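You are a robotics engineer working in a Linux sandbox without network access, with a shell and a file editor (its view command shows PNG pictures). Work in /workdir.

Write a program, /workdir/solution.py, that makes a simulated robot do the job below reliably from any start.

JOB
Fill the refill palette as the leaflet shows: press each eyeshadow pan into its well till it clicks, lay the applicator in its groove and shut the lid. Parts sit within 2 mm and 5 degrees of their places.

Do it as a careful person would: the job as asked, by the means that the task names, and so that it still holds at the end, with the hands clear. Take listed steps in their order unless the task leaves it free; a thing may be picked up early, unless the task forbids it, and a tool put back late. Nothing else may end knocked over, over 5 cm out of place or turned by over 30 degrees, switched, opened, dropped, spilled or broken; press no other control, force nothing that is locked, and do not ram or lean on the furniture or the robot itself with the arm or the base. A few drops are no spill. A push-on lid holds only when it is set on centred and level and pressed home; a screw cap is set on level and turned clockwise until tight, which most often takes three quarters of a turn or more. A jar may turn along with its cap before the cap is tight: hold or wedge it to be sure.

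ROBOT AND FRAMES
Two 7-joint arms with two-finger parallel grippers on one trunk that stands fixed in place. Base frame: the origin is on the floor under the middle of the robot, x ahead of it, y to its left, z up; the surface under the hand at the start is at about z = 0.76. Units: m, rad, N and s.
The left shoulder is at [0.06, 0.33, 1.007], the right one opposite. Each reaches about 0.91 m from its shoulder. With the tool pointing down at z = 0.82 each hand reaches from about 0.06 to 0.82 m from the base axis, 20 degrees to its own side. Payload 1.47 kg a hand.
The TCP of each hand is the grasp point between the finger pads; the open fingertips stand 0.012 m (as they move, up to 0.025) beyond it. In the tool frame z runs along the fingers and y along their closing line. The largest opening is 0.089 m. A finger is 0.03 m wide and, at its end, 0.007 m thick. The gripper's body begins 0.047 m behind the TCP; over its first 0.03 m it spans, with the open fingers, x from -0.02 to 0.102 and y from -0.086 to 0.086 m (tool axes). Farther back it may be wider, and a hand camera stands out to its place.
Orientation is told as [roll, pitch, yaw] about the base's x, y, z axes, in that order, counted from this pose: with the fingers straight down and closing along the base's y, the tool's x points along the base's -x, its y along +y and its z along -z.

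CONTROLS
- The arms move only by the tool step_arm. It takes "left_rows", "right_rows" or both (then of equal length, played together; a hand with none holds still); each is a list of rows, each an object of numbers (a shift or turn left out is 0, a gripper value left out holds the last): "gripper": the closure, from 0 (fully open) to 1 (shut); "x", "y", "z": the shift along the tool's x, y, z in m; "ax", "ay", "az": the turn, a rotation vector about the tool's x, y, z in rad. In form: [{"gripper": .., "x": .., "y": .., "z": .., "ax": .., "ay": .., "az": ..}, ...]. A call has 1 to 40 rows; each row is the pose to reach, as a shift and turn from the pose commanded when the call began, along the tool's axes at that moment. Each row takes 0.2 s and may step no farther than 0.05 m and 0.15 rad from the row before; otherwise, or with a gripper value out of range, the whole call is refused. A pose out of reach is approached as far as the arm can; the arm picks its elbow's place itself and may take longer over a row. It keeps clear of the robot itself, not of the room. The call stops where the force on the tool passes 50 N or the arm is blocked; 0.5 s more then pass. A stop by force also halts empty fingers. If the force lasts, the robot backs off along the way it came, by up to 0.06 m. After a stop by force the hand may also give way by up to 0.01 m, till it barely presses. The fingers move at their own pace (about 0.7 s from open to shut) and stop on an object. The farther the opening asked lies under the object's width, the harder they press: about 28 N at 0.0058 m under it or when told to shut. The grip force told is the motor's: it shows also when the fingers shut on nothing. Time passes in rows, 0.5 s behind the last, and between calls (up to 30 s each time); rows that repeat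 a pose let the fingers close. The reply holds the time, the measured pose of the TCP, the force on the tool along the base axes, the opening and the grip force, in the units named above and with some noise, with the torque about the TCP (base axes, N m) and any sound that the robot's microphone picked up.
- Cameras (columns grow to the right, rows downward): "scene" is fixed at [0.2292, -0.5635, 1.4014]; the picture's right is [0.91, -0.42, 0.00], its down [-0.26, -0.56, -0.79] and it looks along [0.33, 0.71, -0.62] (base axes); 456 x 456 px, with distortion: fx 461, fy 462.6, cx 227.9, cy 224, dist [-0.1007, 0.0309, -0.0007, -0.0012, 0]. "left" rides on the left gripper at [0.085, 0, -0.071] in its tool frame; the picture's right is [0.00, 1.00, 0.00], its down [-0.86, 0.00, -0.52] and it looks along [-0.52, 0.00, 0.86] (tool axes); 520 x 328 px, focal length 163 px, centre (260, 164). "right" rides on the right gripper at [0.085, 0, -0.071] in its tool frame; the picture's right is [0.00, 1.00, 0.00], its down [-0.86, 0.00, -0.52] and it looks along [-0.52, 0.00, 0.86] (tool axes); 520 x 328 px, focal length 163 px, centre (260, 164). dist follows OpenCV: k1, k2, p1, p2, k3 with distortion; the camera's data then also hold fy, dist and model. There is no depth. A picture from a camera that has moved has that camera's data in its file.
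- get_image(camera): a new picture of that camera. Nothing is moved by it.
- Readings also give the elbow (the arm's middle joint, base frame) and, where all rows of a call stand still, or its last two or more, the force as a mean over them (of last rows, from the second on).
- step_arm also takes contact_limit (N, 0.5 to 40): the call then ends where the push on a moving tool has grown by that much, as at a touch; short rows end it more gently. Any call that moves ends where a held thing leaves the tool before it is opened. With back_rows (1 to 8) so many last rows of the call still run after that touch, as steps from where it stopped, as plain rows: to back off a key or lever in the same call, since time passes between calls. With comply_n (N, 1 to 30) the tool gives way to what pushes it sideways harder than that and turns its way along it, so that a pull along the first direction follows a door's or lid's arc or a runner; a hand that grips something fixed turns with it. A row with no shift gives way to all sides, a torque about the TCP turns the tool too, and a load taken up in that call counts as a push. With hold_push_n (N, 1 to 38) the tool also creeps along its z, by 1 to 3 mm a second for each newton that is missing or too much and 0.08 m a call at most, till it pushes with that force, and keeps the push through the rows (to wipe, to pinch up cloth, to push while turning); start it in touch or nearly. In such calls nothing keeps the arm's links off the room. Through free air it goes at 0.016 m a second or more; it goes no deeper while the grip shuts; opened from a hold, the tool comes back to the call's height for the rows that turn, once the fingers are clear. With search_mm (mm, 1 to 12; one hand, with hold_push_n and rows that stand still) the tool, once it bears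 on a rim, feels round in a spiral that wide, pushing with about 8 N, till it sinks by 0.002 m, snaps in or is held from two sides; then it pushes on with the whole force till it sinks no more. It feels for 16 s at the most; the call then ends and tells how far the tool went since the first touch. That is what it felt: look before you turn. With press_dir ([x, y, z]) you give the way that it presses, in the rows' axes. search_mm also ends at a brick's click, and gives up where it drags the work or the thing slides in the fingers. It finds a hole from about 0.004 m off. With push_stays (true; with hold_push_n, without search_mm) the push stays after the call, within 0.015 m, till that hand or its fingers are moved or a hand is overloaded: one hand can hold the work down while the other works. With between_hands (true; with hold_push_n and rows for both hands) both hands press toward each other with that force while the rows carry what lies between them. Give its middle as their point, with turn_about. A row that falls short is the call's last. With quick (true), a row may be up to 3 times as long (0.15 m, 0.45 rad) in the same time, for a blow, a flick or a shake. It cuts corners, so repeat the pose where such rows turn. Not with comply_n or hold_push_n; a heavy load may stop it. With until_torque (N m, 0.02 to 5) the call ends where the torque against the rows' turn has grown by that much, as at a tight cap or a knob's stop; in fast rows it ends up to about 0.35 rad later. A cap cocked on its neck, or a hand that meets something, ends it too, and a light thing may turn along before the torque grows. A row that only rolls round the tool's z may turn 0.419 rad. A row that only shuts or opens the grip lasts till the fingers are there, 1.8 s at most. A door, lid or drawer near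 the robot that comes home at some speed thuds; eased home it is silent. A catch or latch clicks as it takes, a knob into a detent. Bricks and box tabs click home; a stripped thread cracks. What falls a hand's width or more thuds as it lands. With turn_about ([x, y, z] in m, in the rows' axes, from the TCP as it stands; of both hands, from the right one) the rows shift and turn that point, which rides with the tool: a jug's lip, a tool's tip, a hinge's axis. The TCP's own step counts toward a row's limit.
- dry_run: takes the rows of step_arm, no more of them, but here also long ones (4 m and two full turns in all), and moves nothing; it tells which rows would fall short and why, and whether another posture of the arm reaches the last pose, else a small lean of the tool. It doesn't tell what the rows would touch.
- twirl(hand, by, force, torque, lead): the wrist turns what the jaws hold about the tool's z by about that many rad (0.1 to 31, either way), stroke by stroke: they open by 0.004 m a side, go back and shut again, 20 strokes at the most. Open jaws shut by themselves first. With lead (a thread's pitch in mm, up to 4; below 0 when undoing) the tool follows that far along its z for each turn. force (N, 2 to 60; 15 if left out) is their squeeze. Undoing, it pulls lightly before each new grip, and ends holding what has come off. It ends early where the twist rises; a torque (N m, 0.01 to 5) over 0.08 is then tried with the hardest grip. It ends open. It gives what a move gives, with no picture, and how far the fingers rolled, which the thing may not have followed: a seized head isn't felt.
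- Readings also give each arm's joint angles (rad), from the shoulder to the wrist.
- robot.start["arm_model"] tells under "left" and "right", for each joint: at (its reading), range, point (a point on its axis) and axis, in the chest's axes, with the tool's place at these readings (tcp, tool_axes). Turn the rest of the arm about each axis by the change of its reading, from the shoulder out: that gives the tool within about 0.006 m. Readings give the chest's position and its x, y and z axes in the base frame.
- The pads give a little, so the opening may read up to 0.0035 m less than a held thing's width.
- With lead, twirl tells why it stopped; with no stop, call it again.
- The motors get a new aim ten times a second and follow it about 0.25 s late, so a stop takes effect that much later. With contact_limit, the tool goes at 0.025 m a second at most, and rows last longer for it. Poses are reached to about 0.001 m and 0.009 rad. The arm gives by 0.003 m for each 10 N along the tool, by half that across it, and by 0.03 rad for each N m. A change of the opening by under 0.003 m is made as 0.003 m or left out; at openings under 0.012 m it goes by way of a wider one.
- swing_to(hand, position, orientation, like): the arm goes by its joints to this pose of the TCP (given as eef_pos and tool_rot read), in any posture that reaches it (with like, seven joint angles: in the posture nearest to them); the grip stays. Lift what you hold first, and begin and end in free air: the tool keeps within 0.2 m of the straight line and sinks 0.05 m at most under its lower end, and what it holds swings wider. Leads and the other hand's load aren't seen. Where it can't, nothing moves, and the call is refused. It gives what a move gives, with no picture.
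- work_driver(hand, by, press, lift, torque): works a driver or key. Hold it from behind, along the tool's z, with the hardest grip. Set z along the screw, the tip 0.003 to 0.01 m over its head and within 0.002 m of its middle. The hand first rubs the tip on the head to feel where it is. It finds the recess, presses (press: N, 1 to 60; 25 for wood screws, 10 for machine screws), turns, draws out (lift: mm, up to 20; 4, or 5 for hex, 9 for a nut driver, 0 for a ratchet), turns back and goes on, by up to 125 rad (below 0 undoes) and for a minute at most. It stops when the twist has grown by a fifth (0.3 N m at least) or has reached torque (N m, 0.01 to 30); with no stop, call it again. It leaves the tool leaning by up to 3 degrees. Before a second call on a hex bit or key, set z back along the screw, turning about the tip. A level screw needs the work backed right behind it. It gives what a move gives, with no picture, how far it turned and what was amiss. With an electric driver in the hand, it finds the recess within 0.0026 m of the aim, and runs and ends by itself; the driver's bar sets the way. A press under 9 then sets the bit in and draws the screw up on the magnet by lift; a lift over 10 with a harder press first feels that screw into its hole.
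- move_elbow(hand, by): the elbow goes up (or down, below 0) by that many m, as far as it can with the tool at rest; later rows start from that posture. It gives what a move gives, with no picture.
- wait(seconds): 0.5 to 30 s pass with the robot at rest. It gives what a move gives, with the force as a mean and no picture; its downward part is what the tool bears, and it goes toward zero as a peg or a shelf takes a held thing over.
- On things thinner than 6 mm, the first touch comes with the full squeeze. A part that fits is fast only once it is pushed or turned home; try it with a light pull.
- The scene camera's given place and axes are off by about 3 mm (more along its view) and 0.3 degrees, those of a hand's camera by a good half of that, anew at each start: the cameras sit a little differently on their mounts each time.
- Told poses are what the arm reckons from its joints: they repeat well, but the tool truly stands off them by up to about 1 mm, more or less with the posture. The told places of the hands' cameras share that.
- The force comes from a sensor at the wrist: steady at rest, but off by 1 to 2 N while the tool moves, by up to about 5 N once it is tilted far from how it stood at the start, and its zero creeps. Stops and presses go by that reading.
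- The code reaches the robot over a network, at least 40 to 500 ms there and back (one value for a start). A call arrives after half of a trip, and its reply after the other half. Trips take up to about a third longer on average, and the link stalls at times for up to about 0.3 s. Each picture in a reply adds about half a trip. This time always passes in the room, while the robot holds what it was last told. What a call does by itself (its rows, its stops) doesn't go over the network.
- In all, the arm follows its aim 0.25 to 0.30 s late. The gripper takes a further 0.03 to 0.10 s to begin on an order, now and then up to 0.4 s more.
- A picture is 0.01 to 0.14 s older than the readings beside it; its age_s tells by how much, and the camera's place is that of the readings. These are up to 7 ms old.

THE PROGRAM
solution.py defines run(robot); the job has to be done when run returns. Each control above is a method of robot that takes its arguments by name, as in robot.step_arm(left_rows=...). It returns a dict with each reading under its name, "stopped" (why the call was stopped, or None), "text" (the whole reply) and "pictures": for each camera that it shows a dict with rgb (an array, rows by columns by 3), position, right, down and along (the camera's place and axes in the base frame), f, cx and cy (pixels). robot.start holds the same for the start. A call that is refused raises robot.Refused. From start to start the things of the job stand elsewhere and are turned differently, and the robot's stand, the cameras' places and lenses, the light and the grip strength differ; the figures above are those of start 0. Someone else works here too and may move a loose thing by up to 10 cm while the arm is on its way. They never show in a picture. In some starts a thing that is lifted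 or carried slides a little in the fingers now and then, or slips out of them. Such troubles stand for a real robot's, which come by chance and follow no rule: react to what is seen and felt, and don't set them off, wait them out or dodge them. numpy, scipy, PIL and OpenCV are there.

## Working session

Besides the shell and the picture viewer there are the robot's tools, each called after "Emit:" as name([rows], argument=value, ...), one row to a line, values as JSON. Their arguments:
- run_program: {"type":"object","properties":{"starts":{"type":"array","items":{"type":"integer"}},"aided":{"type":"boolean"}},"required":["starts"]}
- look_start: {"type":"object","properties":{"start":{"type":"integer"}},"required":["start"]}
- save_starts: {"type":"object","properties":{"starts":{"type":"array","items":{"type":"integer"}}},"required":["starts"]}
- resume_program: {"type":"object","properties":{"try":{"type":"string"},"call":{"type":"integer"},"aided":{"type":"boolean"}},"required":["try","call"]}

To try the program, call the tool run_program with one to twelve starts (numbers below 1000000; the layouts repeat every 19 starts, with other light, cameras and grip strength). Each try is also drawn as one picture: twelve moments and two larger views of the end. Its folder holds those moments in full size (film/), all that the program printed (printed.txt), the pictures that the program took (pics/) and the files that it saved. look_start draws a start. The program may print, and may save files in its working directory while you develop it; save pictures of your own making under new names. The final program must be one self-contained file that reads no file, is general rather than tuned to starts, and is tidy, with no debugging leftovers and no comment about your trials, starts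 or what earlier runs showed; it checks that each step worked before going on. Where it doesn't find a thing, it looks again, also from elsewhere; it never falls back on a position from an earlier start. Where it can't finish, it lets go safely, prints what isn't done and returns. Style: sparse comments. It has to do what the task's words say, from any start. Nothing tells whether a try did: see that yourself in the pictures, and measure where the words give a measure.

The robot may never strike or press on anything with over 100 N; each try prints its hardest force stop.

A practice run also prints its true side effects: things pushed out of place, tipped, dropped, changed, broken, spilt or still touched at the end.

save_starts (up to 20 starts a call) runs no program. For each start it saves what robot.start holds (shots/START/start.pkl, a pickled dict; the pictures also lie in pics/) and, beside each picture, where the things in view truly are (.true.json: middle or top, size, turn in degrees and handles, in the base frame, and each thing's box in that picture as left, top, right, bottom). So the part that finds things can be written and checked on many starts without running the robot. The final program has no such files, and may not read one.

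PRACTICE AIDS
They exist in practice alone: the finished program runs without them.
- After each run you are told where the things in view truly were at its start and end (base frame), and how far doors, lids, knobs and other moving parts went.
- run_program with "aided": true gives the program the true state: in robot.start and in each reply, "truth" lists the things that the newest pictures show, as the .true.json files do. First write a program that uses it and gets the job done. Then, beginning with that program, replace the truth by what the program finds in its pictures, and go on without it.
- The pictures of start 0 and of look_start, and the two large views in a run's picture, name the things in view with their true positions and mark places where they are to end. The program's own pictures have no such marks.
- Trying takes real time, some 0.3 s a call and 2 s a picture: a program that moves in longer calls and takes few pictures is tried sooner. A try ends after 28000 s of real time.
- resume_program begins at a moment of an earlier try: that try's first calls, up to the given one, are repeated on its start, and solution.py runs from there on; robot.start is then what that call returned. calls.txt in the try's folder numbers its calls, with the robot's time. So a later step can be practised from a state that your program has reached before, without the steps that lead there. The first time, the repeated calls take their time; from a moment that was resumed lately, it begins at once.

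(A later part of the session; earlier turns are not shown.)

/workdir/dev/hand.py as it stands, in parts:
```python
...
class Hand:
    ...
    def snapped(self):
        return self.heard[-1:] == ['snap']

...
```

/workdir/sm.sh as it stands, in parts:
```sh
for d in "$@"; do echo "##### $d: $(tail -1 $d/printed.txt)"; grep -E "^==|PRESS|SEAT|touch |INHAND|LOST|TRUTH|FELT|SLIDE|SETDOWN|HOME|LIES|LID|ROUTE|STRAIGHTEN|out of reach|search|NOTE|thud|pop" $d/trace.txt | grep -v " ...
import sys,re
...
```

Emit:
run_program(starts=[57,58,59,60,61,62,63,64,65,66])

```text
start 57: the program ran to its end; ended at 432 s after 220 calls; force stops 0; side effects: none; picture: runs/021_start57/film.png
truly, at the start (base frame, m): refill palette middle [0.513, 0.096, 0.765], turned 158.0 degrees; eyeshadow applicator middle [0.535, 0.297, 0.775], turned -72.0 degrees; cream eyeshadow pan middle [0.615, -0.147, 0.77], turned -89.0 degrees; yellow eyeshadow pan middle [0.569, 0.34, 0.77], turned -61.0 degrees; orange eyeshadow pan middle [0.56, -0.175, 0.77], turned -96.0 degrees; red eyeshadow pan middle [0.613, 0.381, 0.77], turned -82.0 degrees; pink eyeshadow pan middle [0.613, -0.202, 0.77], turned -82.0 degrees; green eyeshadow pan middle [0.617, -0.092, 0.77], turned -96.0 degrees; teal eyeshadow pan middle [0.63, 0.328, 0.77], turned -75.0 degrees; blue eyeshadow pan middle [0.562, -0.115, 0.77], turned -103.0 degrees; purple eyeshadow pan middle [0.588, 0.283, 0.77], turned -82.0 degrees; brown eyeshadow pan middle [0.647, 0.276, 0.77], turned -68.0 degrees; refill palette lid middle [0.483, 0.021, 0.823], turned to 105.0 degrees (shut 0.0, open 105.0); right refill tray middle [0.567, -0.145, 0.765], turned -92.0 degrees; stopwatch lanyard middle [0.533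, -0.289, 0.763]; stopwatch lanyard middle [0.537, -0.293, 0.762]
truly, at the end (base frame, m): refill palette middle [0.516, 0.091, 0.765], turned 158.0 degrees; eyeshadow applicator middle [0.532, 0.13, 0.77], turned -23.0 degrees; cream eyeshadow pan middle [0.572, 0.033, 0.773], turned -113.0 degrees; yellow eyeshadow pan middle [0.538, 0.048, 0.773], turned -112.0 degrees; orange eyeshadow pan middle [0.503, 0.062, 0.773], turned 158.0 degrees; red eyeshadow pan middle [0.469, 0.076, 0.773], turned -113.0 degrees; pink eyeshadow pan middle [0.435, 0.09, 0.773], turned -113.0 degrees; green eyeshadow pan middle [0.587, 0.07, 0.773], turned 158.0 degrees; teal eyeshadow pan middle [0.553, 0.085, 0.773], turned -112.0 degrees; blue eyeshadow pan middle [0.519, 0.099, 0.773], turned 68.0 degrees; purple eyeshadow pan middle [0.484, 0.113, 0.773], turned -113.0 degrees; brown eyeshadow pan middle [0.45, 0.127, 0.773], turned -113.0 degrees; stopwatch lanyard middle [0.524, -0.36, 0.762]; stopwatch lanyard middle [0.529, -0.352, 0.763]; whistle middle [0.539, -0.315, 0.769], turned -100.0 degrees; stopwatch middle [0.572, -0.367, 0.769], turned -93.0 degrees
truly, parts that move: refill palette lid turns from 0 (shut) to 105 (open) degrees: 105 at the start, -0 to 105 on the way, -0 at the end
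All pans and the applicator are in, and the lid is shut.

start 58: the program ran to its end; ended at 586 s after 348 calls; force stops 0; side effects: none; picture: runs/021_start58/film.png
truly, at the start (base frame, m): refill palette middle [0.558, 0.039, 0.765], turned 103.0 degrees; eyeshadow applicator middle [0.584, 0.262, 0.775], turned -86.0 degrees; cream eyeshadow pan middle [0.648, -0.189, 0.77], turned -86.0 degrees; yellow eyeshadow pan middle [0.627, 0.296, 0.77], turned -75.0 degrees; orange eyeshadow pan middle [0.594, -0.219, 0.77], turned -93.0 degrees; red eyeshadow pan middle [0.679, 0.325, 0.77], turned -96.0 degrees; pink eyeshadow pan middle [0.648, -0.244, 0.77], turned -79.0 degrees; green eyeshadow pan middle [0.648, -0.134, 0.77], turned -93.0 degrees; teal eyeshadow pan middle [0.683, 0.27, 0.77], turned -89.0 degrees; blue eyeshadow pan middle [0.594, -0.159, 0.77], turned -100.0 degrees; purple eyeshadow pan middle [0.632, 0.236, 0.77], turned -96.0 degrees; brown eyeshadow pan middle [0.688, 0.215, 0.77], turned -82.0 degrees; refill palette lid middle [0.48, 0.021, 0.823], turned to 105.0 degrees (shut 0.0, open 105.0); left refill tray middle [0.636, 0.266, 0.765], turned -86.0 degrees; little powder bowl middle [0.61, 0.51, 0.776], turned -90.0 degrees; right refill tray middle [0.6, -0.189, 0.765], turned -90.0 degrees
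truly, at the end (base frame, m): refill palette middle [0.547, 0.036, 0.765], turned 102.0 degrees; eyeshadow applicator middle [0.589, 0.043, 0.77], turned -78.0 degrees; cream eyeshadow pan middle [0.531, -0.044, 0.773], turned 13.0 degrees; yellow eyeshadow pan middle [0.523, -0.007, 0.773], turned -78.0 degrees; orange eyeshadow pan middle [0.515, 0.029, 0.773], turned -78.0 degrees; red eyeshadow pan middle [0.507, 0.065, 0.773], turned -168.0 degrees; pink eyeshadow pan middle [0.5, 0.101, 0.773], turned 12.0 degrees; green eyeshadow pan middle [0.57, -0.035, 0.773], turned -167.0 degrees; teal eyeshadow pan middle [0.562, 0.001, 0.773], turned -78.0 degrees; blue eyeshadow pan middle [0.554, 0.037, 0.773], turned -77.0 degrees; purple eyeshadow pan middle [0.547, 0.073, 0.773], turned -78.0 degrees; brown eyeshadow pan middle [0.539, 0.11, 0.773], turned -78.0 degrees; stopwatch lanyard middle [0.574, -0.41, 0.762]; stopwatch lanyard middle [0.579, -0.402, 0.763]; whistle middle [0.589, -0.366, 0.769], turned -100.0 degrees; stopwatch lanyard middle [0.583, -0.339, 0.763]
truly, parts that move: refill palette lid turns from 0 (shut) to 105 (open) degrees: 105 at the start, -0 to 105 on the way, -0 at the end
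All pans and the applicator are in, and the lid is shut.

start 59: the program ran to its end; ended at 386 s after 198 calls; force stops 0; side effects: none; picture: runs/021_start59/film.png
truly, at the start (base frame, m): refill palette middle [0.519, 0.044, 0.765], turned 37.0 degrees; eyeshadow applicator middle [0.521, 0.269, 0.775], turned -95.0 degrees; cream eyeshadow pan middle [0.602, -0.181, 0.77], turned -82.0 degrees; yellow eyeshadow pan middle [0.569, 0.294, 0.77], turned -85.0 degrees; orange eyeshadow pan middle [0.551, -0.216, 0.77], turned -89.0 degrees; red eyeshadow pan middle [0.625, 0.314, 0.77], turned -106.0 degrees; pink eyeshadow pan middle [0.607, -0.236, 0.77], turned -75.0 degrees; green eyeshadow pan middle [0.597, -0.127, 0.77], turned -89.0 degrees; teal eyeshadow pan middle [0.62, 0.259, 0.77], turned -99.0 degrees; blue eyeshadow pan middle [0.546, -0.156, 0.77], turned -96.0 degrees; purple eyeshadow pan middle [0.564, 0.234, 0.77], turned -106.0 degrees; brown eyeshadow pan middle [0.615, 0.205, 0.77], turned -92.0 degrees; refill palette lid middle [0.472, 0.108, 0.823], turned to 105.0 degrees (shut 0.0, open 105.0); right refill tray middle [0.554, -0.186, 0.765], turned -85.0 degrees; left refill tray middle [0.572, 0.264, 0.765], turned -95.0 degrees; stopwatch lanyard middle [0.533, -0.339, 0.763]
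truly, at the end (base frame, m): refill palette middle [0.511, 0.046, 0.765], turned 36.0 degrees; eyeshadow applicator middle [0.535, 0.011, 0.77], turned 36.0 degrees; cream eyeshadow pan middle [0.432, 0.028, 0.773], turned -54.0 degrees; yellow eyeshadow pan middle [0.462, 0.05, 0.773], turned -144.0 degrees; orange eyeshadow pan middle [0.492, 0.072, 0.773], turned -54.0 degrees; red eyeshadow pan middle [0.522, 0.093, 0.773], turned -144.0 degrees; pink eyeshadow pan middle [0.552, 0.115, 0.773], turned -54.0 degrees; green eyeshadow pan middle [0.455, -0.004, 0.773], turned -54.0 degrees; teal eyeshadow pan middle [0.485, 0.018, 0.773], turned -144.0 degrees; blue eyeshadow pan middle [0.515, 0.039, 0.773], turned -54.0 degrees; purple eyeshadow pan middle [0.545, 0.061, 0.773], turned 126.0 degrees; brown eyeshadow pan middle [0.575, 0.083, 0.773], turned -144.0 degrees; stopwatch lanyard middle [0.524, -0.41, 0.762]; stopwatch lanyard middle [0.529, -0.402, 0.763]; whistle middle [0.539, -0.366, 0.769], turned -100.0 degrees; stopwatch middle [0.572, -0.417, 0.769], turned -94.0 degrees
truly, parts that move: refill palette lid turns from 0 (shut) to 105 (open) degrees: 105 at the start, -0 to 105 on the way, -0 at the end
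All pans and the applicator are in, and the lid is shut.

start 60: the program ran to its end; ended at 488 s after 224 calls; force stops 0; side effects: none; picture: runs/021_start60/film.png
truly, at the start (base frame, m): refill palette middle [0.63, -0.064, 0.765], turned -89.0 degrees; eyeshadow applicator middle [0.575, 0.185, 0.775], turned -98.0 degrees; cream eyeshadow pan middle [0.659, -0.278, 0.77], turned -88.0 degrees; yellow eyeshadow pan middle [0.625, 0.208, 0.77], turned -88.0 degrees; orange eyeshadow pan middle [0.605, -0.307, 0.77], turned -95.0 degrees; red eyeshadow pan middle [0.682, 0.225, 0.77], turned -109.0 degrees; pink eyeshadow pan middle [0.658, -0.333, 0.77], turned -81.0 degrees; green eyeshadow pan middle [0.66, -0.223, 0.77], turned -95.0 degrees; teal eyeshadow pan middle [0.674, 0.171, 0.77], turned -102.0 degrees; blue eyeshadow pan middle [0.606, -0.247, 0.77], turned -102.0 degrees; purple eyeshadow pan middle [0.616, 0.149, 0.77], turned -109.0 degrees; brown eyeshadow pan middle [0.666, 0.116, 0.77], turned -95.0 degrees; right refill tray middle [0.611, -0.277, 0.765], turned -91.0 degrees; knotted lanyard hank middle [0.618, -0.432, 0.767], turned -98.0 degrees; whistle middle [0.589, -0.466, 0.769], turned -100.0 degrees; left refill tray middle [0.627, 0.178, 0.765], turned -98.0 degrees
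truly, at the end (base frame, m): refill palette middle [0.601, -0.055, 0.765], turned -91.0 degrees; eyeshadow applicator middle [0.559, -0.054, 0.77], turned -91.0 degrees; cream eyeshadow pan middle [0.634, 0.018, 0.773], turned -1.0 degrees; yellow eyeshadow pan middle [0.634, -0.019, 0.773], turned -91.0 degrees; orange eyeshadow pan middle [0.633, -0.056, 0.773], turned -1.0 degrees; red eyeshadow pan middle [0.633, -0.093, 0.773], turned 179.0 degrees; pink eyeshadow pan middle [0.632, -0.13, 0.773], turned -1.0 degrees; green eyeshadow pan middle [0.594, 0.019, 0.773], turned 179.0 degrees; teal eyeshadow pan middle [0.594, -0.018, 0.773], turned 89.0 degrees; blue eyeshadow pan middle [0.593, -0.055, 0.773], turned -91.0 degrees; purple eyeshadow pan middle [0.593, -0.092, 0.773], turned 179.0 degrees; brown eyeshadow pan middle [0.592, -0.129, 0.773], turned -1.0 degrees; stopwatch lanyard middle [0.583, -0.439, 0.763]; whistle middle [0.589, -0.466, 0.769], turned -100.0 degrees; stopwatch lanyard middle [0.574, -0.51, 0.762]; little powder bowl middle [0.61, 0.41, 0.776], turned -90.0 degrees
truly, parts that move: refill palette lid turns from 0 (shut) to 105 (open) degrees: 105 at the start, -0 to 105 on the way, -0 at the end
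All pans and the applicator are in, and the lid is shut.

start 61: the program ran to its end; ended at 593 s after 256 calls; force stops 0; side effects: none; picture: runs/021_start61/film.png
truly, at the start (base frame, m): refill palette middle [0.699, 0.065, 0.765], turned -20.0 degrees; eyeshadow applicator middle [0.654, 0.277, 0.775], turned -88.0 degrees; cream eyeshadow pan middle [0.756, -0.199, 0.77], turned -85.0 degrees; yellow eyeshadow pan middle [0.699, 0.308, 0.77], turned -78.0 degrees; orange eyeshadow pan middle [0.703, -0.23, 0.77], turned -92.0 degrees; red eyeshadow pan middle [0.752, 0.335, 0.77], turned -99.0 degrees; pink eyeshadow pan middle [0.757, -0.254, 0.77], turned -78.0 degrees; green eyeshadow pan middle [0.755, -0.144, 0.77], turned -92.0 degrees; teal eyeshadow pan middle [0.754, 0.28, 0.77], turned -92.0 degrees; blue eyeshadow pan middle [0.701, -0.17, 0.77], turned -99.0 degrees; purple eyeshadow pan middle [0.701, 0.248, 0.77], turned -99.0 degrees; brown eyeshadow pan middle [0.755, 0.225, 0.77], turned -85.0 degrees; right refill tray middle [0.708, -0.2, 0.765], turned -89.0 degrees; stopwatch lanyard middle [0.683, -0.339, 0.763]; whistle middle [0.689, -0.366, 0.769], turned -100.0 degrees; knotted lanyard hank middle [0.718, -0.332, 0.767], turned -98.0 degrees
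truly, at the end (base frame, m): refill palette middle [0.661, 0.068, 0.765], turned -20.0 degrees; eyeshadow applicator middle [0.646, 0.028, 0.77], turned 159.0 degrees; cream eyeshadow pan middle [0.602, 0.124, 0.773], turned -110.0 degrees; yellow eyeshadow pan middle [0.637, 0.111, 0.773], turned -110.0 degrees; orange eyeshadow pan middle [0.672, 0.098, 0.773], turned -110.0 degrees; red eyeshadow pan middle [0.707, 0.085, 0.773], turned -111.0 degrees; pink eyeshadow pan middle [0.741, 0.072, 0.773], turned -20.0 degrees; green eyeshadow pan middle [0.589, 0.086, 0.773], turned -111.0 degrees; teal eyeshadow pan middle [0.623, 0.073, 0.773], turned -110.0 degrees; blue eyeshadow pan middle [0.658, 0.061, 0.773], turned -111.0 degrees; purple eyeshadow pan middle [0.693, 0.048, 0.773], turned -110.0 degrees; brown eyeshadow pan middle [0.727, 0.035, 0.773], turned -110.0 degrees; stopwatch lanyard middle [0.674, -0.41, 0.762]; whistle middle [0.689, -0.366, 0.769], turned -100.0 degrees; stopwatch lanyard middle [0.683, -0.339, 0.763]; little powder bowl middle [0.71, 0.51, 0.776], turned -90.0 degrees
truly, parts that move: refill palette lid turns from 0 (shut) to 105 (open) degrees: 105 at the start, -0 to 105 on the way, -0 at the end
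All pans and the applicator are in, and the lid is shut.

start 62: the program ran to its end; ended at 482 s after 223 calls; force stops 0; side effects: none; picture: runs/021_start62/film.png
truly, at the start (base frame, m): refill palette middle [0.646, -0.014, 0.765], turned -79.0 degrees; eyeshadow applicator middle [0.641, 0.261, 0.775], turned -95.0 degrees; cream eyeshadow pan middle [0.703, -0.238, 0.77], turned -85.0 degrees; yellow eyeshadow pan middle [0.69, 0.287, 0.77], turned -84.0 degrees; orange eyeshadow pan middle [0.649, -0.269, 0.77], turned -92.0 degrees; red eyeshadow pan middle [0.746, 0.307, 0.77], turned -105.0 degrees; pink eyeshadow pan middle [0.704, -0.293, 0.77], turned -78.0 degrees; green eyeshadow pan middle [0.702, -0.183, 0.77], turned -92.0 degrees; teal eyeshadow pan middle [0.741, 0.252, 0.77], turned -98.0 degrees; blue eyeshadow pan middle [0.648, -0.209, 0.77], turned -99.0 degrees; purple eyeshadow pan middle [0.685, 0.227, 0.77], turned -105.0 degrees; brown eyeshadow pan middle [0.737, 0.198, 0.77], turned -91.0 degrees; little powder bowl middle [0.66, 0.46, 0.776], turned -90.0 degrees; right refill tray middle [0.655, -0.239, 0.765], turned -89.0 degrees; stopwatch lanyard middle [0.633, -0.389, 0.763]; stopwatch lanyard middle [0.637, -0.393, 0.762]
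truly, at the end (base frame, m): refill palette middle [0.558, 0.022, 0.765], turned -92.0 degrees; eyeshadow applicator middle [0.515, 0.023, 0.77], turned -92.0 degrees; cream eyeshadow pan middle [0.592, 0.094, 0.773], turned -2.0 degrees; yellow eyeshadow pan middle [0.591, 0.057, 0.773], turned -92.0 degrees; orange eyeshadow pan middle [0.59, 0.02, 0.773], turned -2.0 degrees; red eyeshadow pan middle [0.588, -0.017, 0.773], turned 178.0 degrees; pink eyeshadow pan middle [0.587, -0.053, 0.773], turned -2.0 degrees; green eyeshadow pan middle [0.552, 0.096, 0.773], turned -92.0 degrees; teal eyeshadow pan middle [0.551, 0.059, 0.773], turned 178.0 degrees; blue eyeshadow pan middle [0.55, 0.022, 0.773], turned -92.0 degrees; purple eyeshadow pan middle [0.548, -0.015, 0.773], turned 87.0 degrees; brown eyeshadow pan middle [0.547, -0.052, 0.773], turned -92.0 degrees; stopwatch lanyard middle [0.624, -0.46, 0.762]; stopwatch lanyard middle [0.628, -0.452, 0.763]; stopwatch lanyard middle [0.633, -0.389, 0.763]; whistle middle [0.639, -0.416, 0.769], turned -100.0 degrees
truly, parts that move: refill palette lid turns from 0 (shut) to 105 (open) degrees: 105 at the start, -0 to 105 on the way, -0 at the end
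All pans and the applicator are in, and the lid is shut.

start 63: the program ran to its end; ended at 658 s after 295 calls; force stops 0; side effects: none; picture: runs/021_start63/film.png
truly, at the start (base frame, m): refill palette middle [0.644, 0.011, 0.765], turned 176.0 degrees; eyeshadow applicator middle [0.644, 0.229, 0.775], turned -99.0 degrees; cream eyeshadow pan middle [0.696, -0.235, 0.77], turned -92.0 degrees; yellow eyeshadow pan middle [0.694, 0.251, 0.77], turned -89.0 degrees; orange eyeshadow pan middle [0.639, -0.26, 0.77], turned -99.0 degrees; red eyeshadow pan middle [0.751, 0.267, 0.77], turned -110.0 degrees; pink eyeshadow pan middle [0.691, -0.29, 0.77], turned -85.0 degrees; green eyeshadow pan middle [0.702, -0.18, 0.77], turned -99.0 degrees; teal eyeshadow pan middle [0.742, 0.212, 0.77], turned -103.0 degrees; blue eyeshadow pan middle [0.646, -0.2, 0.77], turned -106.0 degrees; purple eyeshadow pan middle [0.684, 0.192, 0.77], turned -110.0 degrees; brown eyeshadow pan middle [0.733, 0.158, 0.77], turned -96.0 degrees; refill palette lid middle [0.638, -0.069, 0.823], turned to 105.0 degrees (shut 0.0, open 105.0); right refill tray middle [0.648, -0.23, 0.765], turned -96.0 degrees; stopwatch lanyard middle [0.633, -0.389, 0.763]; little powder bowl middle [0.66, 0.46, 0.776], turned -90.0 degrees
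truly, at the end (base frame, m): refill palette middle [0.596, -0.04, 0.765], turned 180.0 degrees; eyeshadow applicator middle [0.597, 0.001, 0.77], turned 180.0 degrees; cream eyeshadow pan middle [0.67, -0.073, 0.773], turned -90.0 degrees; yellow eyeshadow pan middle [0.633, -0.073, 0.773], turned -90.0 degrees; orange eyeshadow pan middle [0.596, -0.072, 0.773], turned 0.0 degrees; red eyeshadow pan middle [0.559, -0.072, 0.773], turned 180.0 degrees; pink eyeshadow pan middle [0.522, -0.072, 0.773], turned 90.0 degrees; green eyeshadow pan middle [0.67, -0.033, 0.773], turned 0.0 degrees; teal eyeshadow pan middle [0.633, -0.033, 0.773], turned -90.0 degrees; blue eyeshadow pan middle [0.596, -0.032, 0.773], turned 90.0 degrees; purple eyeshadow pan middle [0.559, -0.032, 0.773], turned -90.0 degrees; brown eyeshadow pan middle [0.522, -0.032, 0.773], turned -90.0 degrees; stopwatch lanyard middle [0.624, -0.46, 0.762]; stopwatch lanyard middle [0.628, -0.452, 0.763]; stopwatch lanyard middle [0.633, -0.389, 0.763]; whistle middle [0.639, -0.416, 0.769], turned -100.0 degrees
truly, parts that move: refill palette lid turns from 0 (shut) to 105 (open) degrees: 105 at the start, -0 to 105 on the way, -0 at the end
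All pans and the applicator are in, and the lid is shut.

start 64: the program ran to its end; ended at 433 s after 215 calls; force stops 0; side effects: none; picture: runs/021_start64/film.png
truly, at the start (base frame, m): refill palette middle [0.627, -0.078, 0.765], turned 28.0 degrees; eyeshadow applicator middle [0.634, 0.159, 0.775], turned -67.0 degrees; cream eyeshadow pan middle [0.72, -0.296, 0.77], turned -85.0 degrees; yellow eyeshadow pan middle [0.665, 0.204, 0.77], turned -57.0 degrees; orange eyeshadow pan middle [0.667, -0.328, 0.77], turned -92.0 degrees; red eyeshadow pan middle [0.706, 0.248, 0.77], turned -78.0 degrees; pink eyeshadow pan middle [0.722, -0.351, 0.77], turned -78.0 degrees; green eyeshadow pan middle [0.719, -0.241, 0.77], turned -92.0 degrees; teal eyeshadow pan middle [0.727, 0.197, 0.77], turned -71.0 degrees; blue eyeshadow pan middle [0.665, -0.268, 0.77], turned -99.0 degrees; purple eyeshadow pan middle [0.688, 0.149, 0.77], turned -78.0 degrees; brown eyeshadow pan middle [0.748, 0.147, 0.77], turned -64.0 degrees; right refill tray middle [0.672, -0.297, 0.765], turned -89.0 degrees; stopwatch lanyard middle [0.633, -0.439, 0.763]; knotted lanyard hank middle [0.668, -0.432, 0.767], turned -98.0 degrees; whistle middle [0.639, -0.466, 0.769], turned -100.0 degrees
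truly, at the end (base frame, m): refill palette middle [0.569, -0.08, 0.765], turned 27.0 degrees; eyeshadow applicator middle [0.589, -0.117, 0.77], turned -152.0 degrees; cream eyeshadow pan middle [0.488, -0.086, 0.773], turned -62.0 degrees; yellow eyeshadow pan middle [0.521, -0.069, 0.773], turned -63.0 degrees; orange eyeshadow pan middle [0.554, -0.052, 0.773], turned -63.0 degrees; red eyeshadow pan middle [0.587, -0.035, 0.773], turned -153.0 degrees; pink eyeshadow pan middle [0.62, -0.018, 0.773], turned -63.0 degrees; green eyeshadow pan middle [0.506, -0.121, 0.773], turned -63.0 degrees; teal eyeshadow pan middle [0.539, -0.104, 0.773], turned -63.0 degrees; blue eyeshadow pan middle [0.572, -0.088, 0.773], turned -62.0 degrees; purple eyeshadow pan middle [0.605, -0.071, 0.773], turned -153.0 degrees; brown eyeshadow pan middle [0.638, -0.054, 0.773], turned -63.0 degrees; stopwatch lanyard middle [0.633, -0.439, 0.763]; stopwatch lanyard middle [0.637, -0.443, 0.762]; stopwatch lanyard middle [0.624, -0.51, 0.762]; whistle middle [0.639, -0.466, 0.769], turned -100.0 degrees
truly, parts that move: refill palette lid turns from 0 (shut) to 105 (open) degrees: 105 at the start, -0 to 105 on the way, -0 at the end; coral blush compact lid turns from 0 (shut) to 115 (open) degrees: -0 at the start, -0 to -0 on the way, -0 at the end
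All pans and the applicator are in, and the lid is shut.

start 65: the program ran to its end; ended at 703 s after 275 calls; force stops 0; side effects: none; picture: runs/021_start65/film.png
truly, at the start (base frame, m): refill palette middle [0.589, -0.085, 0.765], turned -166.0 degrees; eyeshadow applicator middle [0.561, 0.106, 0.775], turned -77.0 degrees; cream eyeshadow pan middle [0.668, -0.293, 0.77], turned -85.0 degrees; yellow eyeshadow pan middle [0.599, 0.145, 0.77], turned -67.0 degrees; orange eyeshadow pan middle [0.615, -0.324, 0.77], turned -92.0 degrees; red eyeshadow pan middle [0.647, 0.181, 0.77], turned -88.0 degrees; pink eyeshadow pan middle [0.67, -0.348, 0.77], turned -78.0 degrees; green eyeshadow pan middle [0.666, -0.238, 0.77], turned -92.0 degrees; teal eyeshadow pan middle [0.659, 0.127, 0.77], turned -81.0 degrees; blue eyeshadow pan middle [0.613, -0.265, 0.77], turned -99.0 degrees; purple eyeshadow pan middle [0.612, 0.086, 0.77], turned -88.0 degrees; brown eyeshadow pan middle [0.67, 0.074, 0.77], turned -74.0 degrees; refill palette lid middle [0.608, -0.163, 0.823], turned to 105.0 degrees (shut 0.0, open 105.0); right refill tray middle [0.62, -0.294, 0.765], turned -88.0 degrees; stopwatch lanyard middle [0.583, -0.489, 0.763]; stopwatch lanyard middle [0.587, -0.493, 0.762]
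truly, at the end (base frame, m): refill palette middle [0.563, -0.087, 0.765], turned -167.0 degrees; eyeshadow applicator middle [0.554, -0.046, 0.77], turned -168.0 degrees; cream eyeshadow pan middle [0.642, -0.102, 0.773], turned 103.0 degrees; yellow eyeshadow pan middle [0.606, -0.111, 0.773], turned -77.0 degrees; orange eyeshadow pan middle [0.57, -0.119, 0.773], turned -77.0 degrees; red eyeshadow pan middle [0.534, -0.127, 0.773], turned -77.0 degrees; pink eyeshadow pan middle [0.498, -0.135, 0.773], turned -77.0 degrees; green eyeshadow pan middle [0.634, -0.063, 0.773], turned 103.0 degrees; teal eyeshadow pan middle [0.598, -0.072, 0.773], turned -77.0 degrees; blue eyeshadow pan middle [0.562, -0.08, 0.773], turned -167.0 degrees; purple eyeshadow pan middle [0.525, -0.088, 0.773], turned -78.0 degrees; brown eyeshadow pan middle [0.489, -0.096, 0.773], turned -77.0 degrees; stopwatch lanyard middle [0.583, -0.489, 0.763]; stopwatch lanyard middle [0.587, -0.493, 0.762]; whistle middle [0.589, -0.515, 0.769], turned -100.0 degrees; little powder bowl middle [0.61, 0.36, 0.776], turned -90.0 degrees
truly, parts that move: refill palette lid turns from 0 (shut) to 105 (open) degrees: 105 at the start, -0 to 105 on the way, -0 at the end
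All pans and the applicator are in, and the lid is shut.

start 66: the program ran to its end; ended at 512 s after 228 calls; force stops 0; side effects: none; picture: runs/021_start66/film.png
truly, at the start (base frame, m): refill palette middle [0.609, 0.023, 0.765], turned 0.0 degrees; eyeshadow applicator middle [0.619, 0.274, 0.775], turned -105.0 degrees; cream eyeshadow pan middle [0.69, -0.197, 0.77], turned -95.0 degrees; yellow eyeshadow pan middle [0.671, 0.291, 0.77], turned -95.0 degrees; orange eyeshadow pan middle [0.632, -0.218, 0.77], turned -102.0 degrees; red eyeshadow pan middle [0.73, 0.3, 0.77], turned -116.0 degrees; pink eyeshadow pan middle [0.682, -0.251, 0.77], turned -88.0 degrees; green eyeshadow pan middle [0.699, -0.142, 0.77], turned -102.0 degrees; teal eyeshadow pan middle [0.716, 0.247, 0.77], turned -109.0 degrees; blue eyeshadow pan middle [0.642, -0.159, 0.77], turned -109.0 degrees; purple eyeshadow pan middle [0.656, 0.233, 0.77], turned -116.0 degrees; brown eyeshadow pan middle [0.701, 0.194, 0.77], turned -102.0 degrees; refill palette lid middle [0.61, 0.103, 0.823], turned to 105.0 degrees (shut 0.0, open 105.0); left refill tray middle [0.669, 0.26, 0.765], turned -105.0 degrees; stopwatch lanyard middle [0.624, -0.41, 0.762]; stopwatch lanyard middle [0.629, -0.402, 0.763]
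truly, at the end (base frame, m): refill palette middle [0.582, 0.031, 0.765], turned -2.0 degrees; eyeshadow applicator middle [0.581, -0.011, 0.77], turned 178.0 degrees; cream eyeshadow pan middle [0.509, 0.065, 0.773], turned -91.0 degrees; yellow eyeshadow pan middle [0.546, 0.064, 0.773], turned -92.0 degrees; orange eyeshadow pan middle [0.583, 0.063, 0.773], turned -92.0 degrees; red eyeshadow pan middle [0.62, 0.062, 0.773], turned -92.0 degrees; pink eyeshadow pan middle [0.657, 0.061, 0.773], turned -92.0 degrees; green eyeshadow pan middle [0.508, 0.025, 0.773], turned -91.0 degrees; teal eyeshadow pan middle [0.545, 0.024, 0.773], turned 178.0 degrees; blue eyeshadow pan middle [0.582, 0.023, 0.773], turned -91.0 degrees; purple eyeshadow pan middle [0.619, 0.022, 0.773], turned 178.0 degrees; brown eyeshadow pan middle [0.656, 0.021, 0.773], turned 178.0 degrees; stopwatch lanyard middle [0.624, -0.41, 0.762]; stopwatch lanyard middle [0.629, -0.402, 0.763]; whistle middle [0.639, -0.366, 0.769], turned -100.0 degrees; stopwatch lanyard middle [0.633, -0.339, 0.763]
truly, parts that move: refill palette lid turns from 0 (shut) to 105 (open) degrees: 105 at the start, -0 to 105 on the way, -0 at the end
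All pans and the applicator are in, and the lid is shut.
```

```bash
cd /workdir && for d in runs/021_*; do echo "#### $d"; grep -E "^==|PRESS|LOST|DUD|SLIDE|SETDOWN|HOME|LIES|LID|MISSED|FELT|search|thud|pop|RIM" $d/trace.txt | sed -E "s/^ +[lr] t.*(search_mm|thud|pop).*/<\1>/; s/PRESS [a-z]+ (.)[a-z]+/P\1/; s/\['snap'\]/s/; s/ *look [0-9]+ search [a-z]+ side.*/ search/" | paste -sd' ' | tr -s ' ' | cut -c1-1200; done
```

```text
#### runs/021_start57
== cream Pr -0.3 s == yellow Pl -0.1 s == orange DUD orange search FELT orange 777.0 None RIM orange 0.08 1.0 None Pr -0.2 s == red Pl -0.3 s == pink Pr 0.1 s == green Pr 0.0 s == teal Pl -0.2 s == blue Pr 3.2 s == purple Pl 0.1 s == brown <search_mm> Pl -0.1 s == applicator LIES 3.8 0.3 LIES 5.8 1.3 LIES -0.8 -0.8 == lid LID 0.783000012499999 ['click']
#### runs/021_start58
== cream Pr 0.2 s == yellow Pl -0.2 s == orange Pr -0.4 s == red Pl -0.2 s == pink <search_mm> Pr -0.4 s == green Pr -0.2 s == teal Pl 0.1 s == blue <search_mm> Pr -0.0 s == purple Pl 0.1 s == brown Pl -0.1 s == applicator LIES -9.8 -0.9 LIES -3.7 -0.8 LIES -2.3 -2.4 LIES -2.6 -0.9 FELT applicator 774.4 None LIES -2.3 -0.9 LIES -1.8 -2.1 LIES -2.1 -0.9 LIES -1.8 -1.0 MISSED applicator 3.1 0.0 FELT applicator 774.4 None LIES -1.7 -1.0 LIES -1.7 -1.0 LIES -1.6 -1.1 LIES -1.5 -1.0 MISSED applicator 3.6 0.0 FELT applicator 774.4 None LIES -1.7 -1.0 LIES -1.5 -1.2 LIES -1.5 -1.1 LIES -1.7 -1.1 MISSED applicator 3.2 0.0 FELT applicator 774.7 None LIES -1.8 -1.0 LIES -1.6 -1.1 LIES -1.4 -1.1 LIES -1.2 -1.0 == lid LID 0.7833001624996739 ['click']
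#### runs/021_start59
== cream Pr -0.1 s == yellow Pl 0.2 s == orange Pr -0.1 s == red Pl 0.2 s == pink Pr -0.1 s == green Pr -0.1 s == teal Pl 0.1 s == blue <search_mm> Pr -0.2 s == purple Pl -0.5 s == brown Pl 0.3 s == applicator LIES -0.9 0.8 == lid LID 0.7835006249971916 ['click']
#### runs/021_start60
== cream SLIDE [-60. 0.] Pr -0.3 s == yellow Pl -0.3 s == orange Pr 0.0 s == red Pl 0.1 s == pink Pr -0.3 s == green Pr 1.4 s == teal Pl -0.1 s == blue Pr -0.2 s == purple Pl -0.2 s == brown Pl -0.4 s SLIDE [35.7 -0. ] == applicator LIES -0.2 -1.1 == lid LID 0.7831000499999834 ['click']
#### runs/021_start61
== cream SLIDE [-160. 0.] Pr -0.2 s == yellow Pl -0.3 s == orange Pr 0.0 s == red Pl -0.3 s == pink Pr -0.8 [] FELT pink 784.0 None SETDOWN 772.5 False False FELT pink 772.5 None RIM pink 0.25 1.0 None Pl 0.2 s == green Pr -0.4 s == teal <search_mm> Pl -0.4 s == blue Pr -0.4 s == purple Pl -0.1 s == brown Pl -0.2 s SLIDE [135.2 -0.3] == applicator LIES -0.0 1.5 == lid LID 0.783100312498749 ['click']
#### runs/021_start62
== cream SLIDE [-40. 0.] <search_mm> Pr -0.6 s == yellow Pl -0.1 s == orange <search_mm> Pr -0.2 s == red Pl -0.3 s == pink Pr -0.5 s == green Pr -0.2 s == teal Pl 2.9 s == blue Pr -0.2 s == purple Pl -0.4 s == brown Pl -0.6 s SLIDE [15.5 0.1] == applicator LIES 0.5 0.6 == lid LID 0.7841000624999573 ['click']
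#### runs/021_start63
== cream SLIDE [-60. 0.] Pr 0.1 s == yellow Pl -0.3 s == orange <search_mm> Pr -0.6 [] FELT orange 784.0 None SETDOWN 770.7 False False FELT orange 772.9 None RIM orange -0.11 1.0 None <search_mm> Pr -0.3 s == red Pl 0.2 s == pink LOST pink search FELT pink 772.2 None SETDOWN 773.2 False False FELT pink 772.8 None RIM pink 0.16 1.0 None Pr -0.3 s == green Pr -0.3 s == teal Pl -0.1 s == blue Pr -0.7 s == purple Pl 3.8 s == brown Pl -0.1 s SLIDE [35.7 -0.3] == applicator LIES 0.3 1.2 == lid LID 0.7832001124999156 ['click']
#### runs/021_start64
== cream SLIDE [-60. 0.] Pr 0.1 s == yellow Pl 0.1 s == orange Pr 0.4 s == red Pl 0.1 s == pink Pr 0.0 s == green Pr 0.1 s == teal Pl 0.1 s == blue Pr -0.1 s == purple Pl 0.2 s == brown Pl -0.0 s SLIDE [14.8 0. ] == applicator LIES 1.0 0.9 == lid LID 0.7833006124974989 ['click']
#### runs/021_start65
== cream SLIDE [-30. 0.] <search_mm> Pr 2.6 s == yellow Pl 0.1 s == orange LOST orange search FELT orange 791.2 None LOST orange search FELT orange 773.2 None RIM orange 1.1 1.0 None SETDOWN 767.0 True False FELT orange 773.4 None RIM orange 0.12 1.0 None Pr -0.0 s == red Pl -0.0 s == pink Pr -0.5 s == green <search_mm> Pr -0.8 s == teal Pl 0.1 s == blue <search_mm> Pr -0.6 s == purple Pl -0.1 s == brown Pl 0.7 s == applicator LIES 0.3 -0.3 == lid LID 0.7840010124931657 ['click']
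#### runs/021_start66
== cream SLIDE [-50. 0.] Pr -0.4 s == yellow Pl -0.4 s == orange Pr 3.7 s == red <search_mm> Pl -1.1 s == pink Pr 0.3 s == green Pr -0.1 s == teal Pl -0.2 s == blue Pr 1.3 s == purple Pl -0.4 s == brown LOST brown search HOME brown 778.5 s SLIDE [24.9 0.1] == applicator LIES -0.9 -0.6 == lid LID 0.7833000999998667 ['click']
```

```bash
cd /workdir && for s in 62 63 64; do echo "## $s"; grep -E "^==|found palette|SLIDE|search_mm" runs/021_start$s/trace.txt | sed -E 's/ +found palette (\[[^]]*\]).*/\1/; s/^ +[lr] t.*search_mm.*/<spiral>/' | paste -sd' ' | tr -s ' ' | sed 's/==/\n/g' | cut -c1-420; done; awk '/== applicator/,/== lid/' runs/021_start58/trace.txt | cut -c1-210 | head -60
```

```text
## 62
[646.9 -13.4 280.3] [643.2 -14.4 280.5] 
 cream SLIDE [-40. 0.] [628.8 -20.7 272.8] [586.3 16. 269.6] [585.7 15.7 269.5] [544.9 14.9 268.9] [542.2 16.3 269.2] <spiral> [541.8 15.3 269.2] 
 yellow [546. 16.2 269.1] [546.1 16.9 269. ] 
 orange [542.1 16.4 269.3] <spiral> [542.4 15.9 269.2] 
 red [546.5 16.5 269. ] [546.3 17.5 268.9] 
 pink [542.4 16.7 269.1] [542.5 17.4 268.7] 
 green [542.3 17.5 268.7] [542.1 16.9 268.7] 
 teal [545.9 17.8 268.3] [545.8 18. 268.5] 
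 blue [542. 17.4 268.8] [541.5 17. 268.7] 
 purple [545.7 17.9 268.5] [544.9 19.8 268.1] 
 brown [545.4 19.6 268.1] [545.2 22.3 267.9] SLIDE [15.5 0.1] [543.7 20.4 267.8] [558.5 20.6 267.6] 
 applicator [558.1 23.1 267.7] [558.4 23.1 267.7] [558.3 23.1 267.7] 
 lid [558.1 21.4 267.6]
## 63
[646.5 10.1 176. ] [645.4 10.5 176.1] 
 cream SLIDE [-60. 0.] [658.2 -2.6 180.7] [620.9 -43.9 180.8] [621.1 -43.9 180.8] [560.2 -43.5 181.1] [562.6 -46.1 181. ] [562.7 -46. 181.2] 
 yellow [562.7 -45.9 181.1] [563.3 -45.9 181.1] 
 orange [563.5 -46. 181.1] <spiral> [555.3 -39.2 180.9] <spiral> [560.8 -43.2 179.9] 
 red [561. -43.1 179.9] [561.4 -42.6 179.9] 
 pink [561.1 -42.9 179.9] [561.2 -42.7 180. ] 
 green [561.4 -43.2 179.8] [561. -43.2 180. ] 
 teal [561.2 -43.3 180.1] [561.1 -42.8 179.9] 
 blue [560.9 -43. 180. ] [560.9 -42.8 180. ] 
 purple [560.9 -42.9 180.1] [560.7 -42.9 180.2] 
 brown [560.9 -42.7 180. ] [560.6 -42.2 180. ] SLIDE [35.7 -0.3] [558.4 -39.8 180. ] [593.3 -39.8 179.7] 
 applicator [598.6 -39.9 179.4] [598.7 -40.1 179.6] [598.6 -40.1 179.6] 
 lid [591.7 -39.8 179.7]
## 64
[624.7 -77.4 27.5] [624.4 -78.4 27.7] 
 cream SLIDE [-60. 0.] [626.3 -77.6 27.9] [566.2 -77.5 27.9] [565.6 -78.5 27.8] [565. -79. 28.] 
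 yellow [567.1 -81. 27.8] [565.8 -81.5 27.9] 
 orange [564.4 -79.4 28. ] [563.8 -79.6 28. ] 
 red [565.1 -81.6 27.8] [565.2 -81.9 27.9] 
 pink [563.8 -79.7 28. ] [562.7 -80.2 28.1] 
 green [562.5 -80. 28.1] [562.1 -80.1 28.1] 
 teal [563.9 -82.2 27.9] [561.9 -82.7 27.6] 
 blue [560.5 -80.5 27.9] [558.3 -81.4 27.6] 
 purple [559.5 -83.5 27.4] [558.1 -83.9 27.2] 
 brown [558. -83.8 27.2] [556.8 -84.2 27. ] SLIDE [14.8 0. ] [554.5 -80.3 27.2] [568.5 -79.7 27.5] 
 applicator [567.4 -82.6 27.4] [567.4 -82.6 27.3] [567.4 -82.5 27.4] 
 lid [566.4 -82.4 27.3]
== applicator
    l t342.3 n21 [579.2 259.5 812.5] y275.8 l0.1 j[ 0.6  0.4 -0.5]-1.64 f[-0.3 -0.1  0.2] w23.9  
  look 46 above applicator side 1.7
  found applicator [582.8 269.   94.5] err None 0.37
    l t344.1 n4 [582.8 269.4 786.1] y274.8 l-0.1 j[ 0.5  0.4 -0.5]-1.59 f[-0.1  0.3  0.1] w23.9  
    l t345.7 n5 [582.9 269.5 773.9] y274.8 l-0.1 j[ 0.5  0.5 -0.4]-1.58 f[-0.2  0.1  0.2] w23.9 {'contact_limit': 3} 
    l t347.0 n1 [583.  269.4 774. ] y274.8 l-0.1 j[ 0.5  0.5 -0.4]-1.58 f[-0.1  0.1  0.2] w8.8  
  look 47 gripped applicator side 1.7
  HELD applicator [-0.3 -0.  -5.8]
  ROUTE 0.8 0
    l t351.2 n17 [587.5  45.2 796.1] y282.1 l-0.1 j[ 0.8  0.6 -0.4]-2.12 f[-0.1  0.2  0.1] w8.8  
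  look 48 hover side 1.7
  found palette [546.4  36.8 102.6] err None 502 267 0.89 -0.9
    l t353.5 n7 [587.6  45.9 780.9] y282.6 l-0.1 j[ 0.8  0.7 -0.4]-2.12 f[-0.3  0.4  0.1] w8.8  
    l t355.7 n6 [588.2  46.1 773.7] y282.5 l0.3 j[ 0.8  0.7 -0.3]-2.10 f[-0.4  0.2  0.9] w8.8 {'contact_limit': 3} stopped in row 6 (left hand): the force on the tool changed by as much as was asked; the comman
    l t357.1 n3 [588.2  46.1 773.7] y282.5 l0.3 j[ 0.8  0.7 -0.3]-2.11 f[-0.2  0.2  0.4] w12.8  
    l t358.6 n4 [588.9  46.  801.2] y282.6 l0.3 j[ 0.8  0.6 -0.4]-2.12 f[-0.3  0.4  0.1] w12.8  
    l t359.6 n2 [586.8  45.7 820.5] y282.5 l-0.1 j[ 0.8  0.6 -0.4]-2.13 f[-0.3  0.4  0.2] w12.8  
  look 49 hover side 1.7
  found palette [546.1  36.7 102.5] err None 605 364 0.9 -0.9
  found applicator [590.1  36.5 102.2] err None 0.4
  LIES -9.8 -0.9
    l t361.6 n5 [589.3  36.  791.7] y282.5 l-0.1 j[ 0.8  0.7 -0.4]-2.13 f[-0.3  0.2  0. ] w0.0  
    l t363.4 n6 [589.2  37.  777.4] y282.5 l-0.1 j[ 0.8  0.7 -0.3]-2.13 f[-0.1 -0.2  0.7] w0.0 {'contact_limit': 3} stopped in row 6 (left hand): the force on the tool changed by as much as was asked; the comma
    l t366.2 n11 [587.   46.7 777.2] y282.5 l-0.1 j[ 0.8  0.7 -0.4]-2.11 f[-0.5  0.1  0.1] w0.0  
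    l t367.5 n3 [586.8  46.9 790.6] y282.5 l-0.1 j[ 0.8  0.6 -0.4]-2.12 f[-0.6  0.1  0.3] w0.0  
    l t368.6 n2 [587.2  45.6 821.2] y282.5 l-0.1 j[ 0.8  0.6 -0.4]-2.13 f[-0.4  0.2  0. ] w14.1  
  look 50 hover side 1.7
  found palette [545.9  36.6 102.4] err None 622 366 0.89 -0.8
  found applicator [588.6  42.2 102.7] err None 0.45
  LIES -3.7 -0.8
    l t370.6 n5 [588.2  41.9 791.3] y282.5 l-0.1 j[ 0.8  0.6 -0.4]-2.13 f[-0.5  0.3  0.3] w0.0  
    l t372.4 n6 [588.4  41.5 777.3] y282.5 l-0.1 j[ 0.8  0.7 -0.3]-2.12 f[-0.1  0.2  0.8] w0.0 {'contact_limit': 3} stopped in row 6 (left hand): the force on the tool changed by as much as was asked; the comma
    l t374.0 n5 [587.8  44.8 776.1] y282.5 l-0.1 j[ 0.8  0.7 -0.3]-2.12 f[-0.4  0.3  0.2] w0.0  
    l t375.2 n3 [587.7  44.8 791.5] y282.5 l-0.1 j[ 0.8  0.6 -0.4]-2.12 f[-0.4  0.4  0. ] w0.0  
    l t376.3 n2 [586.2  46.3 821.5] y282.5 l-0.1 j[ 0.8  0.6 -0.4]-2.13 f[-0.1 -0.1  0.1] w14.1  
  look 51 hover side 1.7
  found palette [546.   36.4 102.5] err None 609 352 0.85 -0.9
  found applicator [589.8  43.7 106.6] err None 0.37
  LIES -2.3 -2.4
    l t378.4 n5 [588.1  42.6 790.5] y282.5 l-0.1 j[ 0.8  0.6 -0.4]-2.13 f[-0.2  0.3  0. ] w0.0  
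    l t380.2 n6 [588.4  42.4 774. ] y282.5 l-0.1 j[ 0.8  0.7 -0.3]-2.12 f[-0.5 -0.2  0.6] w0.0 {'contact_limit': 3} stopped in row 6 (left hand): the force on the tool changed by as much as was asked; the comma
    l t381.7 n4 [587.7  44.1 773.9] y282.5 l-0.0 j[ 0.8  0.7 -0.3]-2.12 f[ 0.1 -0.8  2.2] w0.0  
    l t383.0 n3 [587.3  44.8 790.2] y282.5 l-0.1 j[ 0.8  0.6 -0.4]-2.13 f[-0.4  0.1  0.1] w0.0  
    l t384.1 n2 [587.1  44.8 821.9] y282.5 l-0.1 j[ 0.8  0.6 -0.4]-2.14 f[-0.6  0.1 -0.1] w14.1  
  look 52 hover side 1.7
  found palette [546.1  36.6 102.3] err None 629 366 0.87 -0.8
  found applicator [588.5  43.2 102.1] err None 0.46
  LIES -2.6 -0.9
    l t386.1 n5 [587.6  43.7 790.3] y282.5 l-0.1 j[ 0.8  0.6 -0.3]-2.13 f[-0.5  0.2  0.1] w0.0  
    l t388.1 n6 [588.   43.1 774.1] y282.5 l0.1 j[ 0.8  0.7 -0.3]-2.12 f[-0.7 -0.2  0.8] w0.0 {'contact_limit': 3} stopped in row 6 (left hand): the force on the tool changed by as much as was asked; the comman
    l t389.5 n4 [587.5  45.1 774. ] y282.5 l-0.0 j[ 0.8  0.7 -0.3]-2.12 f[-0.2 -1.   2.1] w0.0  
    l t390.7 n3 [588.1  46.3 790.3] y282.5 l-0.1 j[ 0.8  0.6 -0.3]-2.12 f[-0.3 -0.1  0. ] w0.0  
    l t391.9 n2 [588.3  45.7 817. ] y282.5 l0.3 j[ 0.8  0.6 -0.4]-2.13 f[-0.2  0.   0.1] w23.9  
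  look 53 above applicator side 1.7
  found applicator [587.8  46.4 102.1] err None 0.45
    l t393.3 n2 [587.4  46.3 819.7] y282.1 l-0.4 j[ 0.8  0.6 -0.4]-2.13 f[0.2 0.3 0.1] w0.0  
    l t396.7 n16 [587.1  46.1 773.9] y282.1 l-0.2 j[ 0.8  0.7 -0.3]-2.11 f[ 0.  -0.1  1.1] w0.0 {'contact_limit': 3} stopped in row 14 (left hand): the force on the tool changed by as much as was asked; the com
  FELT applicator 774.4 None
    l t397.9 n3 [586.6  46.2 784.5] y282.1 l-0.3 j[ 0.8  0.6 -0.3]-2.12 f[-0.3  0.1 -0.1] w0.0  
```

```bash
cd /workdir && cat show.py; cat t8.py; cat dev/util.py dev/data.py
```

```text
import sys; sys.path.insert(0,'dev')
from data import *
import cv2
G=load('head','view','find','hand')
ims=[]
for a in sys.argv[1:]:
    run,s,k,*z=a.split(':'); r=log(run,int(s))[int(k)][1]; v=mk(G,r)
    im=crop(v,(20,280,130,390),2,False) if not z else cv2.resize(crop(v,(0,328,0,520),1,False),(824,520))[:,152:672]
    im=np.ascontiguousarray(im); cv2.putText(im,a,(5,15),0,.5,(255,255,0)); ims.append(im)
while len(ims)%3 and len(ims)>3: ims.append(ims[0]*0)
save('a',np.vstack([np.hstack(ims[i:i+3]) for i in range(0,len(ims),3)]))
import sys; sys.path.insert(0,'dev')
from data import *
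G=load('head','view','find','hand')
globals().update({k:v for k,v in G.items() if not k.startswith('__') and k not in('log',)})
ims=[]
for a in sys.argv[1:]:
    run,s,k=a.split(':'); L=log(run,int(s)); tag,r=L[int(k)]; v=mk(G,r)
    c=tag.split()[1]; t=[t for _,q in L[:int(k)+1] if (t:=tru(q).get('eyeshadow applicator' if c=='applicator' else c+' eyeshadow pan'))][-1]; z=t['foot_top_z'][1]
    uv=v.pixels(np.r_[t['centre'][:2],z]).round().astype(int).clip(32,[488,296]); K=4
    im=np.ascontiguousarray(crop(v,(uv[1]-32,uv[1]+32,uv[0]-32,uv[0]+32),K,False)); cv2.putText(im,f"{a} t{t['tilt']}",(3,12),0,.45,(255,255,0)); ims.append(im)
n=min(len(ims),6)
while len(ims)%n: ims.append(ims[0]*0)
save('a',np.vstack([np.hstack(ims[i:i+n]) for i in range(0,len(ims),n)]))
import pickle,cv2,numpy as np
def proj(pic,P):
    d=np.asarray(P)-pic['position']
    z=d@pic['along']
    return np.stack([pic['cx']+pic['f']*(d@pic['right'])/z,pic['cy']+pic['f']*(d@pic['down'])/z],-1)
def rect(pic,c,yaw,z,half,res,off=0.5):
    xs=np.arange(-half[0],half[0],res)+res/2; ys=np.arange(half[1],-half[1],-res)-res/2
    X,Y=np.meshgrid(xs,ys); ca,sa=np.cos(yaw),np.sin(yaw)
    P=np.stack([c[0]+ca*X-sa*Y,c[1]+sa*X+ca*Y,X*0+z],-1)
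    uv=(proj(pic,P)-off).astype(np.float32)
    return cv2.remap(pic['rgb'],uv[...,0],uv[...,1],cv2.INTER_CUBIC)
def grid(im,half,res,step=0.01):
    im=im.copy()
    for x in np.arange(-np.floor(half[0]/step)*step,half[0],step):
        u=int(round((x+half[0])/res)); cv2.line(im,(u,0),(u,8),(255,255,0),1); cv2.putText(im,f'{x*1000:.0f}',(u-10,20),0,0.35,(255,255,0))
    for y in np.arange(-np.floor(half[1]/step)*step,half[1],step):
        u=int(round((half[1]-y)/res)); cv2.line(im,(0,u),(8,u),(255,255,0),1); cv2.putText(im,f'{y*1000:.0f}',(10,u+4),0,0.35,(255,255,0))
    return im
def save(n,im): cv2.imwrite(f'/workdir/v/{n}.png',np.ascontiguousarray(im[:,:,::-1]))
import json
def things(s):
    T={}
    for c in ('scene','left','right'):
        for t in json.load(open(f'/workdir/shots/{s}/pics/000_{c}.true.json'))['things']: T[t['name']]=t
    return T
def start(s): return pickle.load(open(f'/workdir/shots/{s}/start.pkl','rb'))
import numpy as np,sys,glob,pickle,time; sys.path.insert(0,'/workdir/dev')
from util import things,start,save
def load(*parts):
    g={}
    exec(''.join(open(f'/workdir/dev/{p}.py').read() for p in parts),g); return g
def log(run,s): return pickle.load(open(f'/workdir/runs/{run}_start{s}/log.pkl','rb'))
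def tru(r): return {t['name']:t for t in r.get('truth',[])}
def mk(g,r): return g['View'](r['pictures'][r['side']],*r['arm'],np.ravel(r['trim'])[0],r['shift'],r['white'])
def crop(v,box=(100,230,180,340),k=3,mask=True):
    import cv2,numpy as np
    im=(v.rgb*150).clip(0,255); 
    if mask: im[...,0]+=50*(1-v.free)
    return cv2.resize(im[box[0]:box[1],box[2]:box[3]].clip(0,255).astype(np.uint8),None,fx=k,fy=k,interpolation=cv2.INTER_CUBIC)
```

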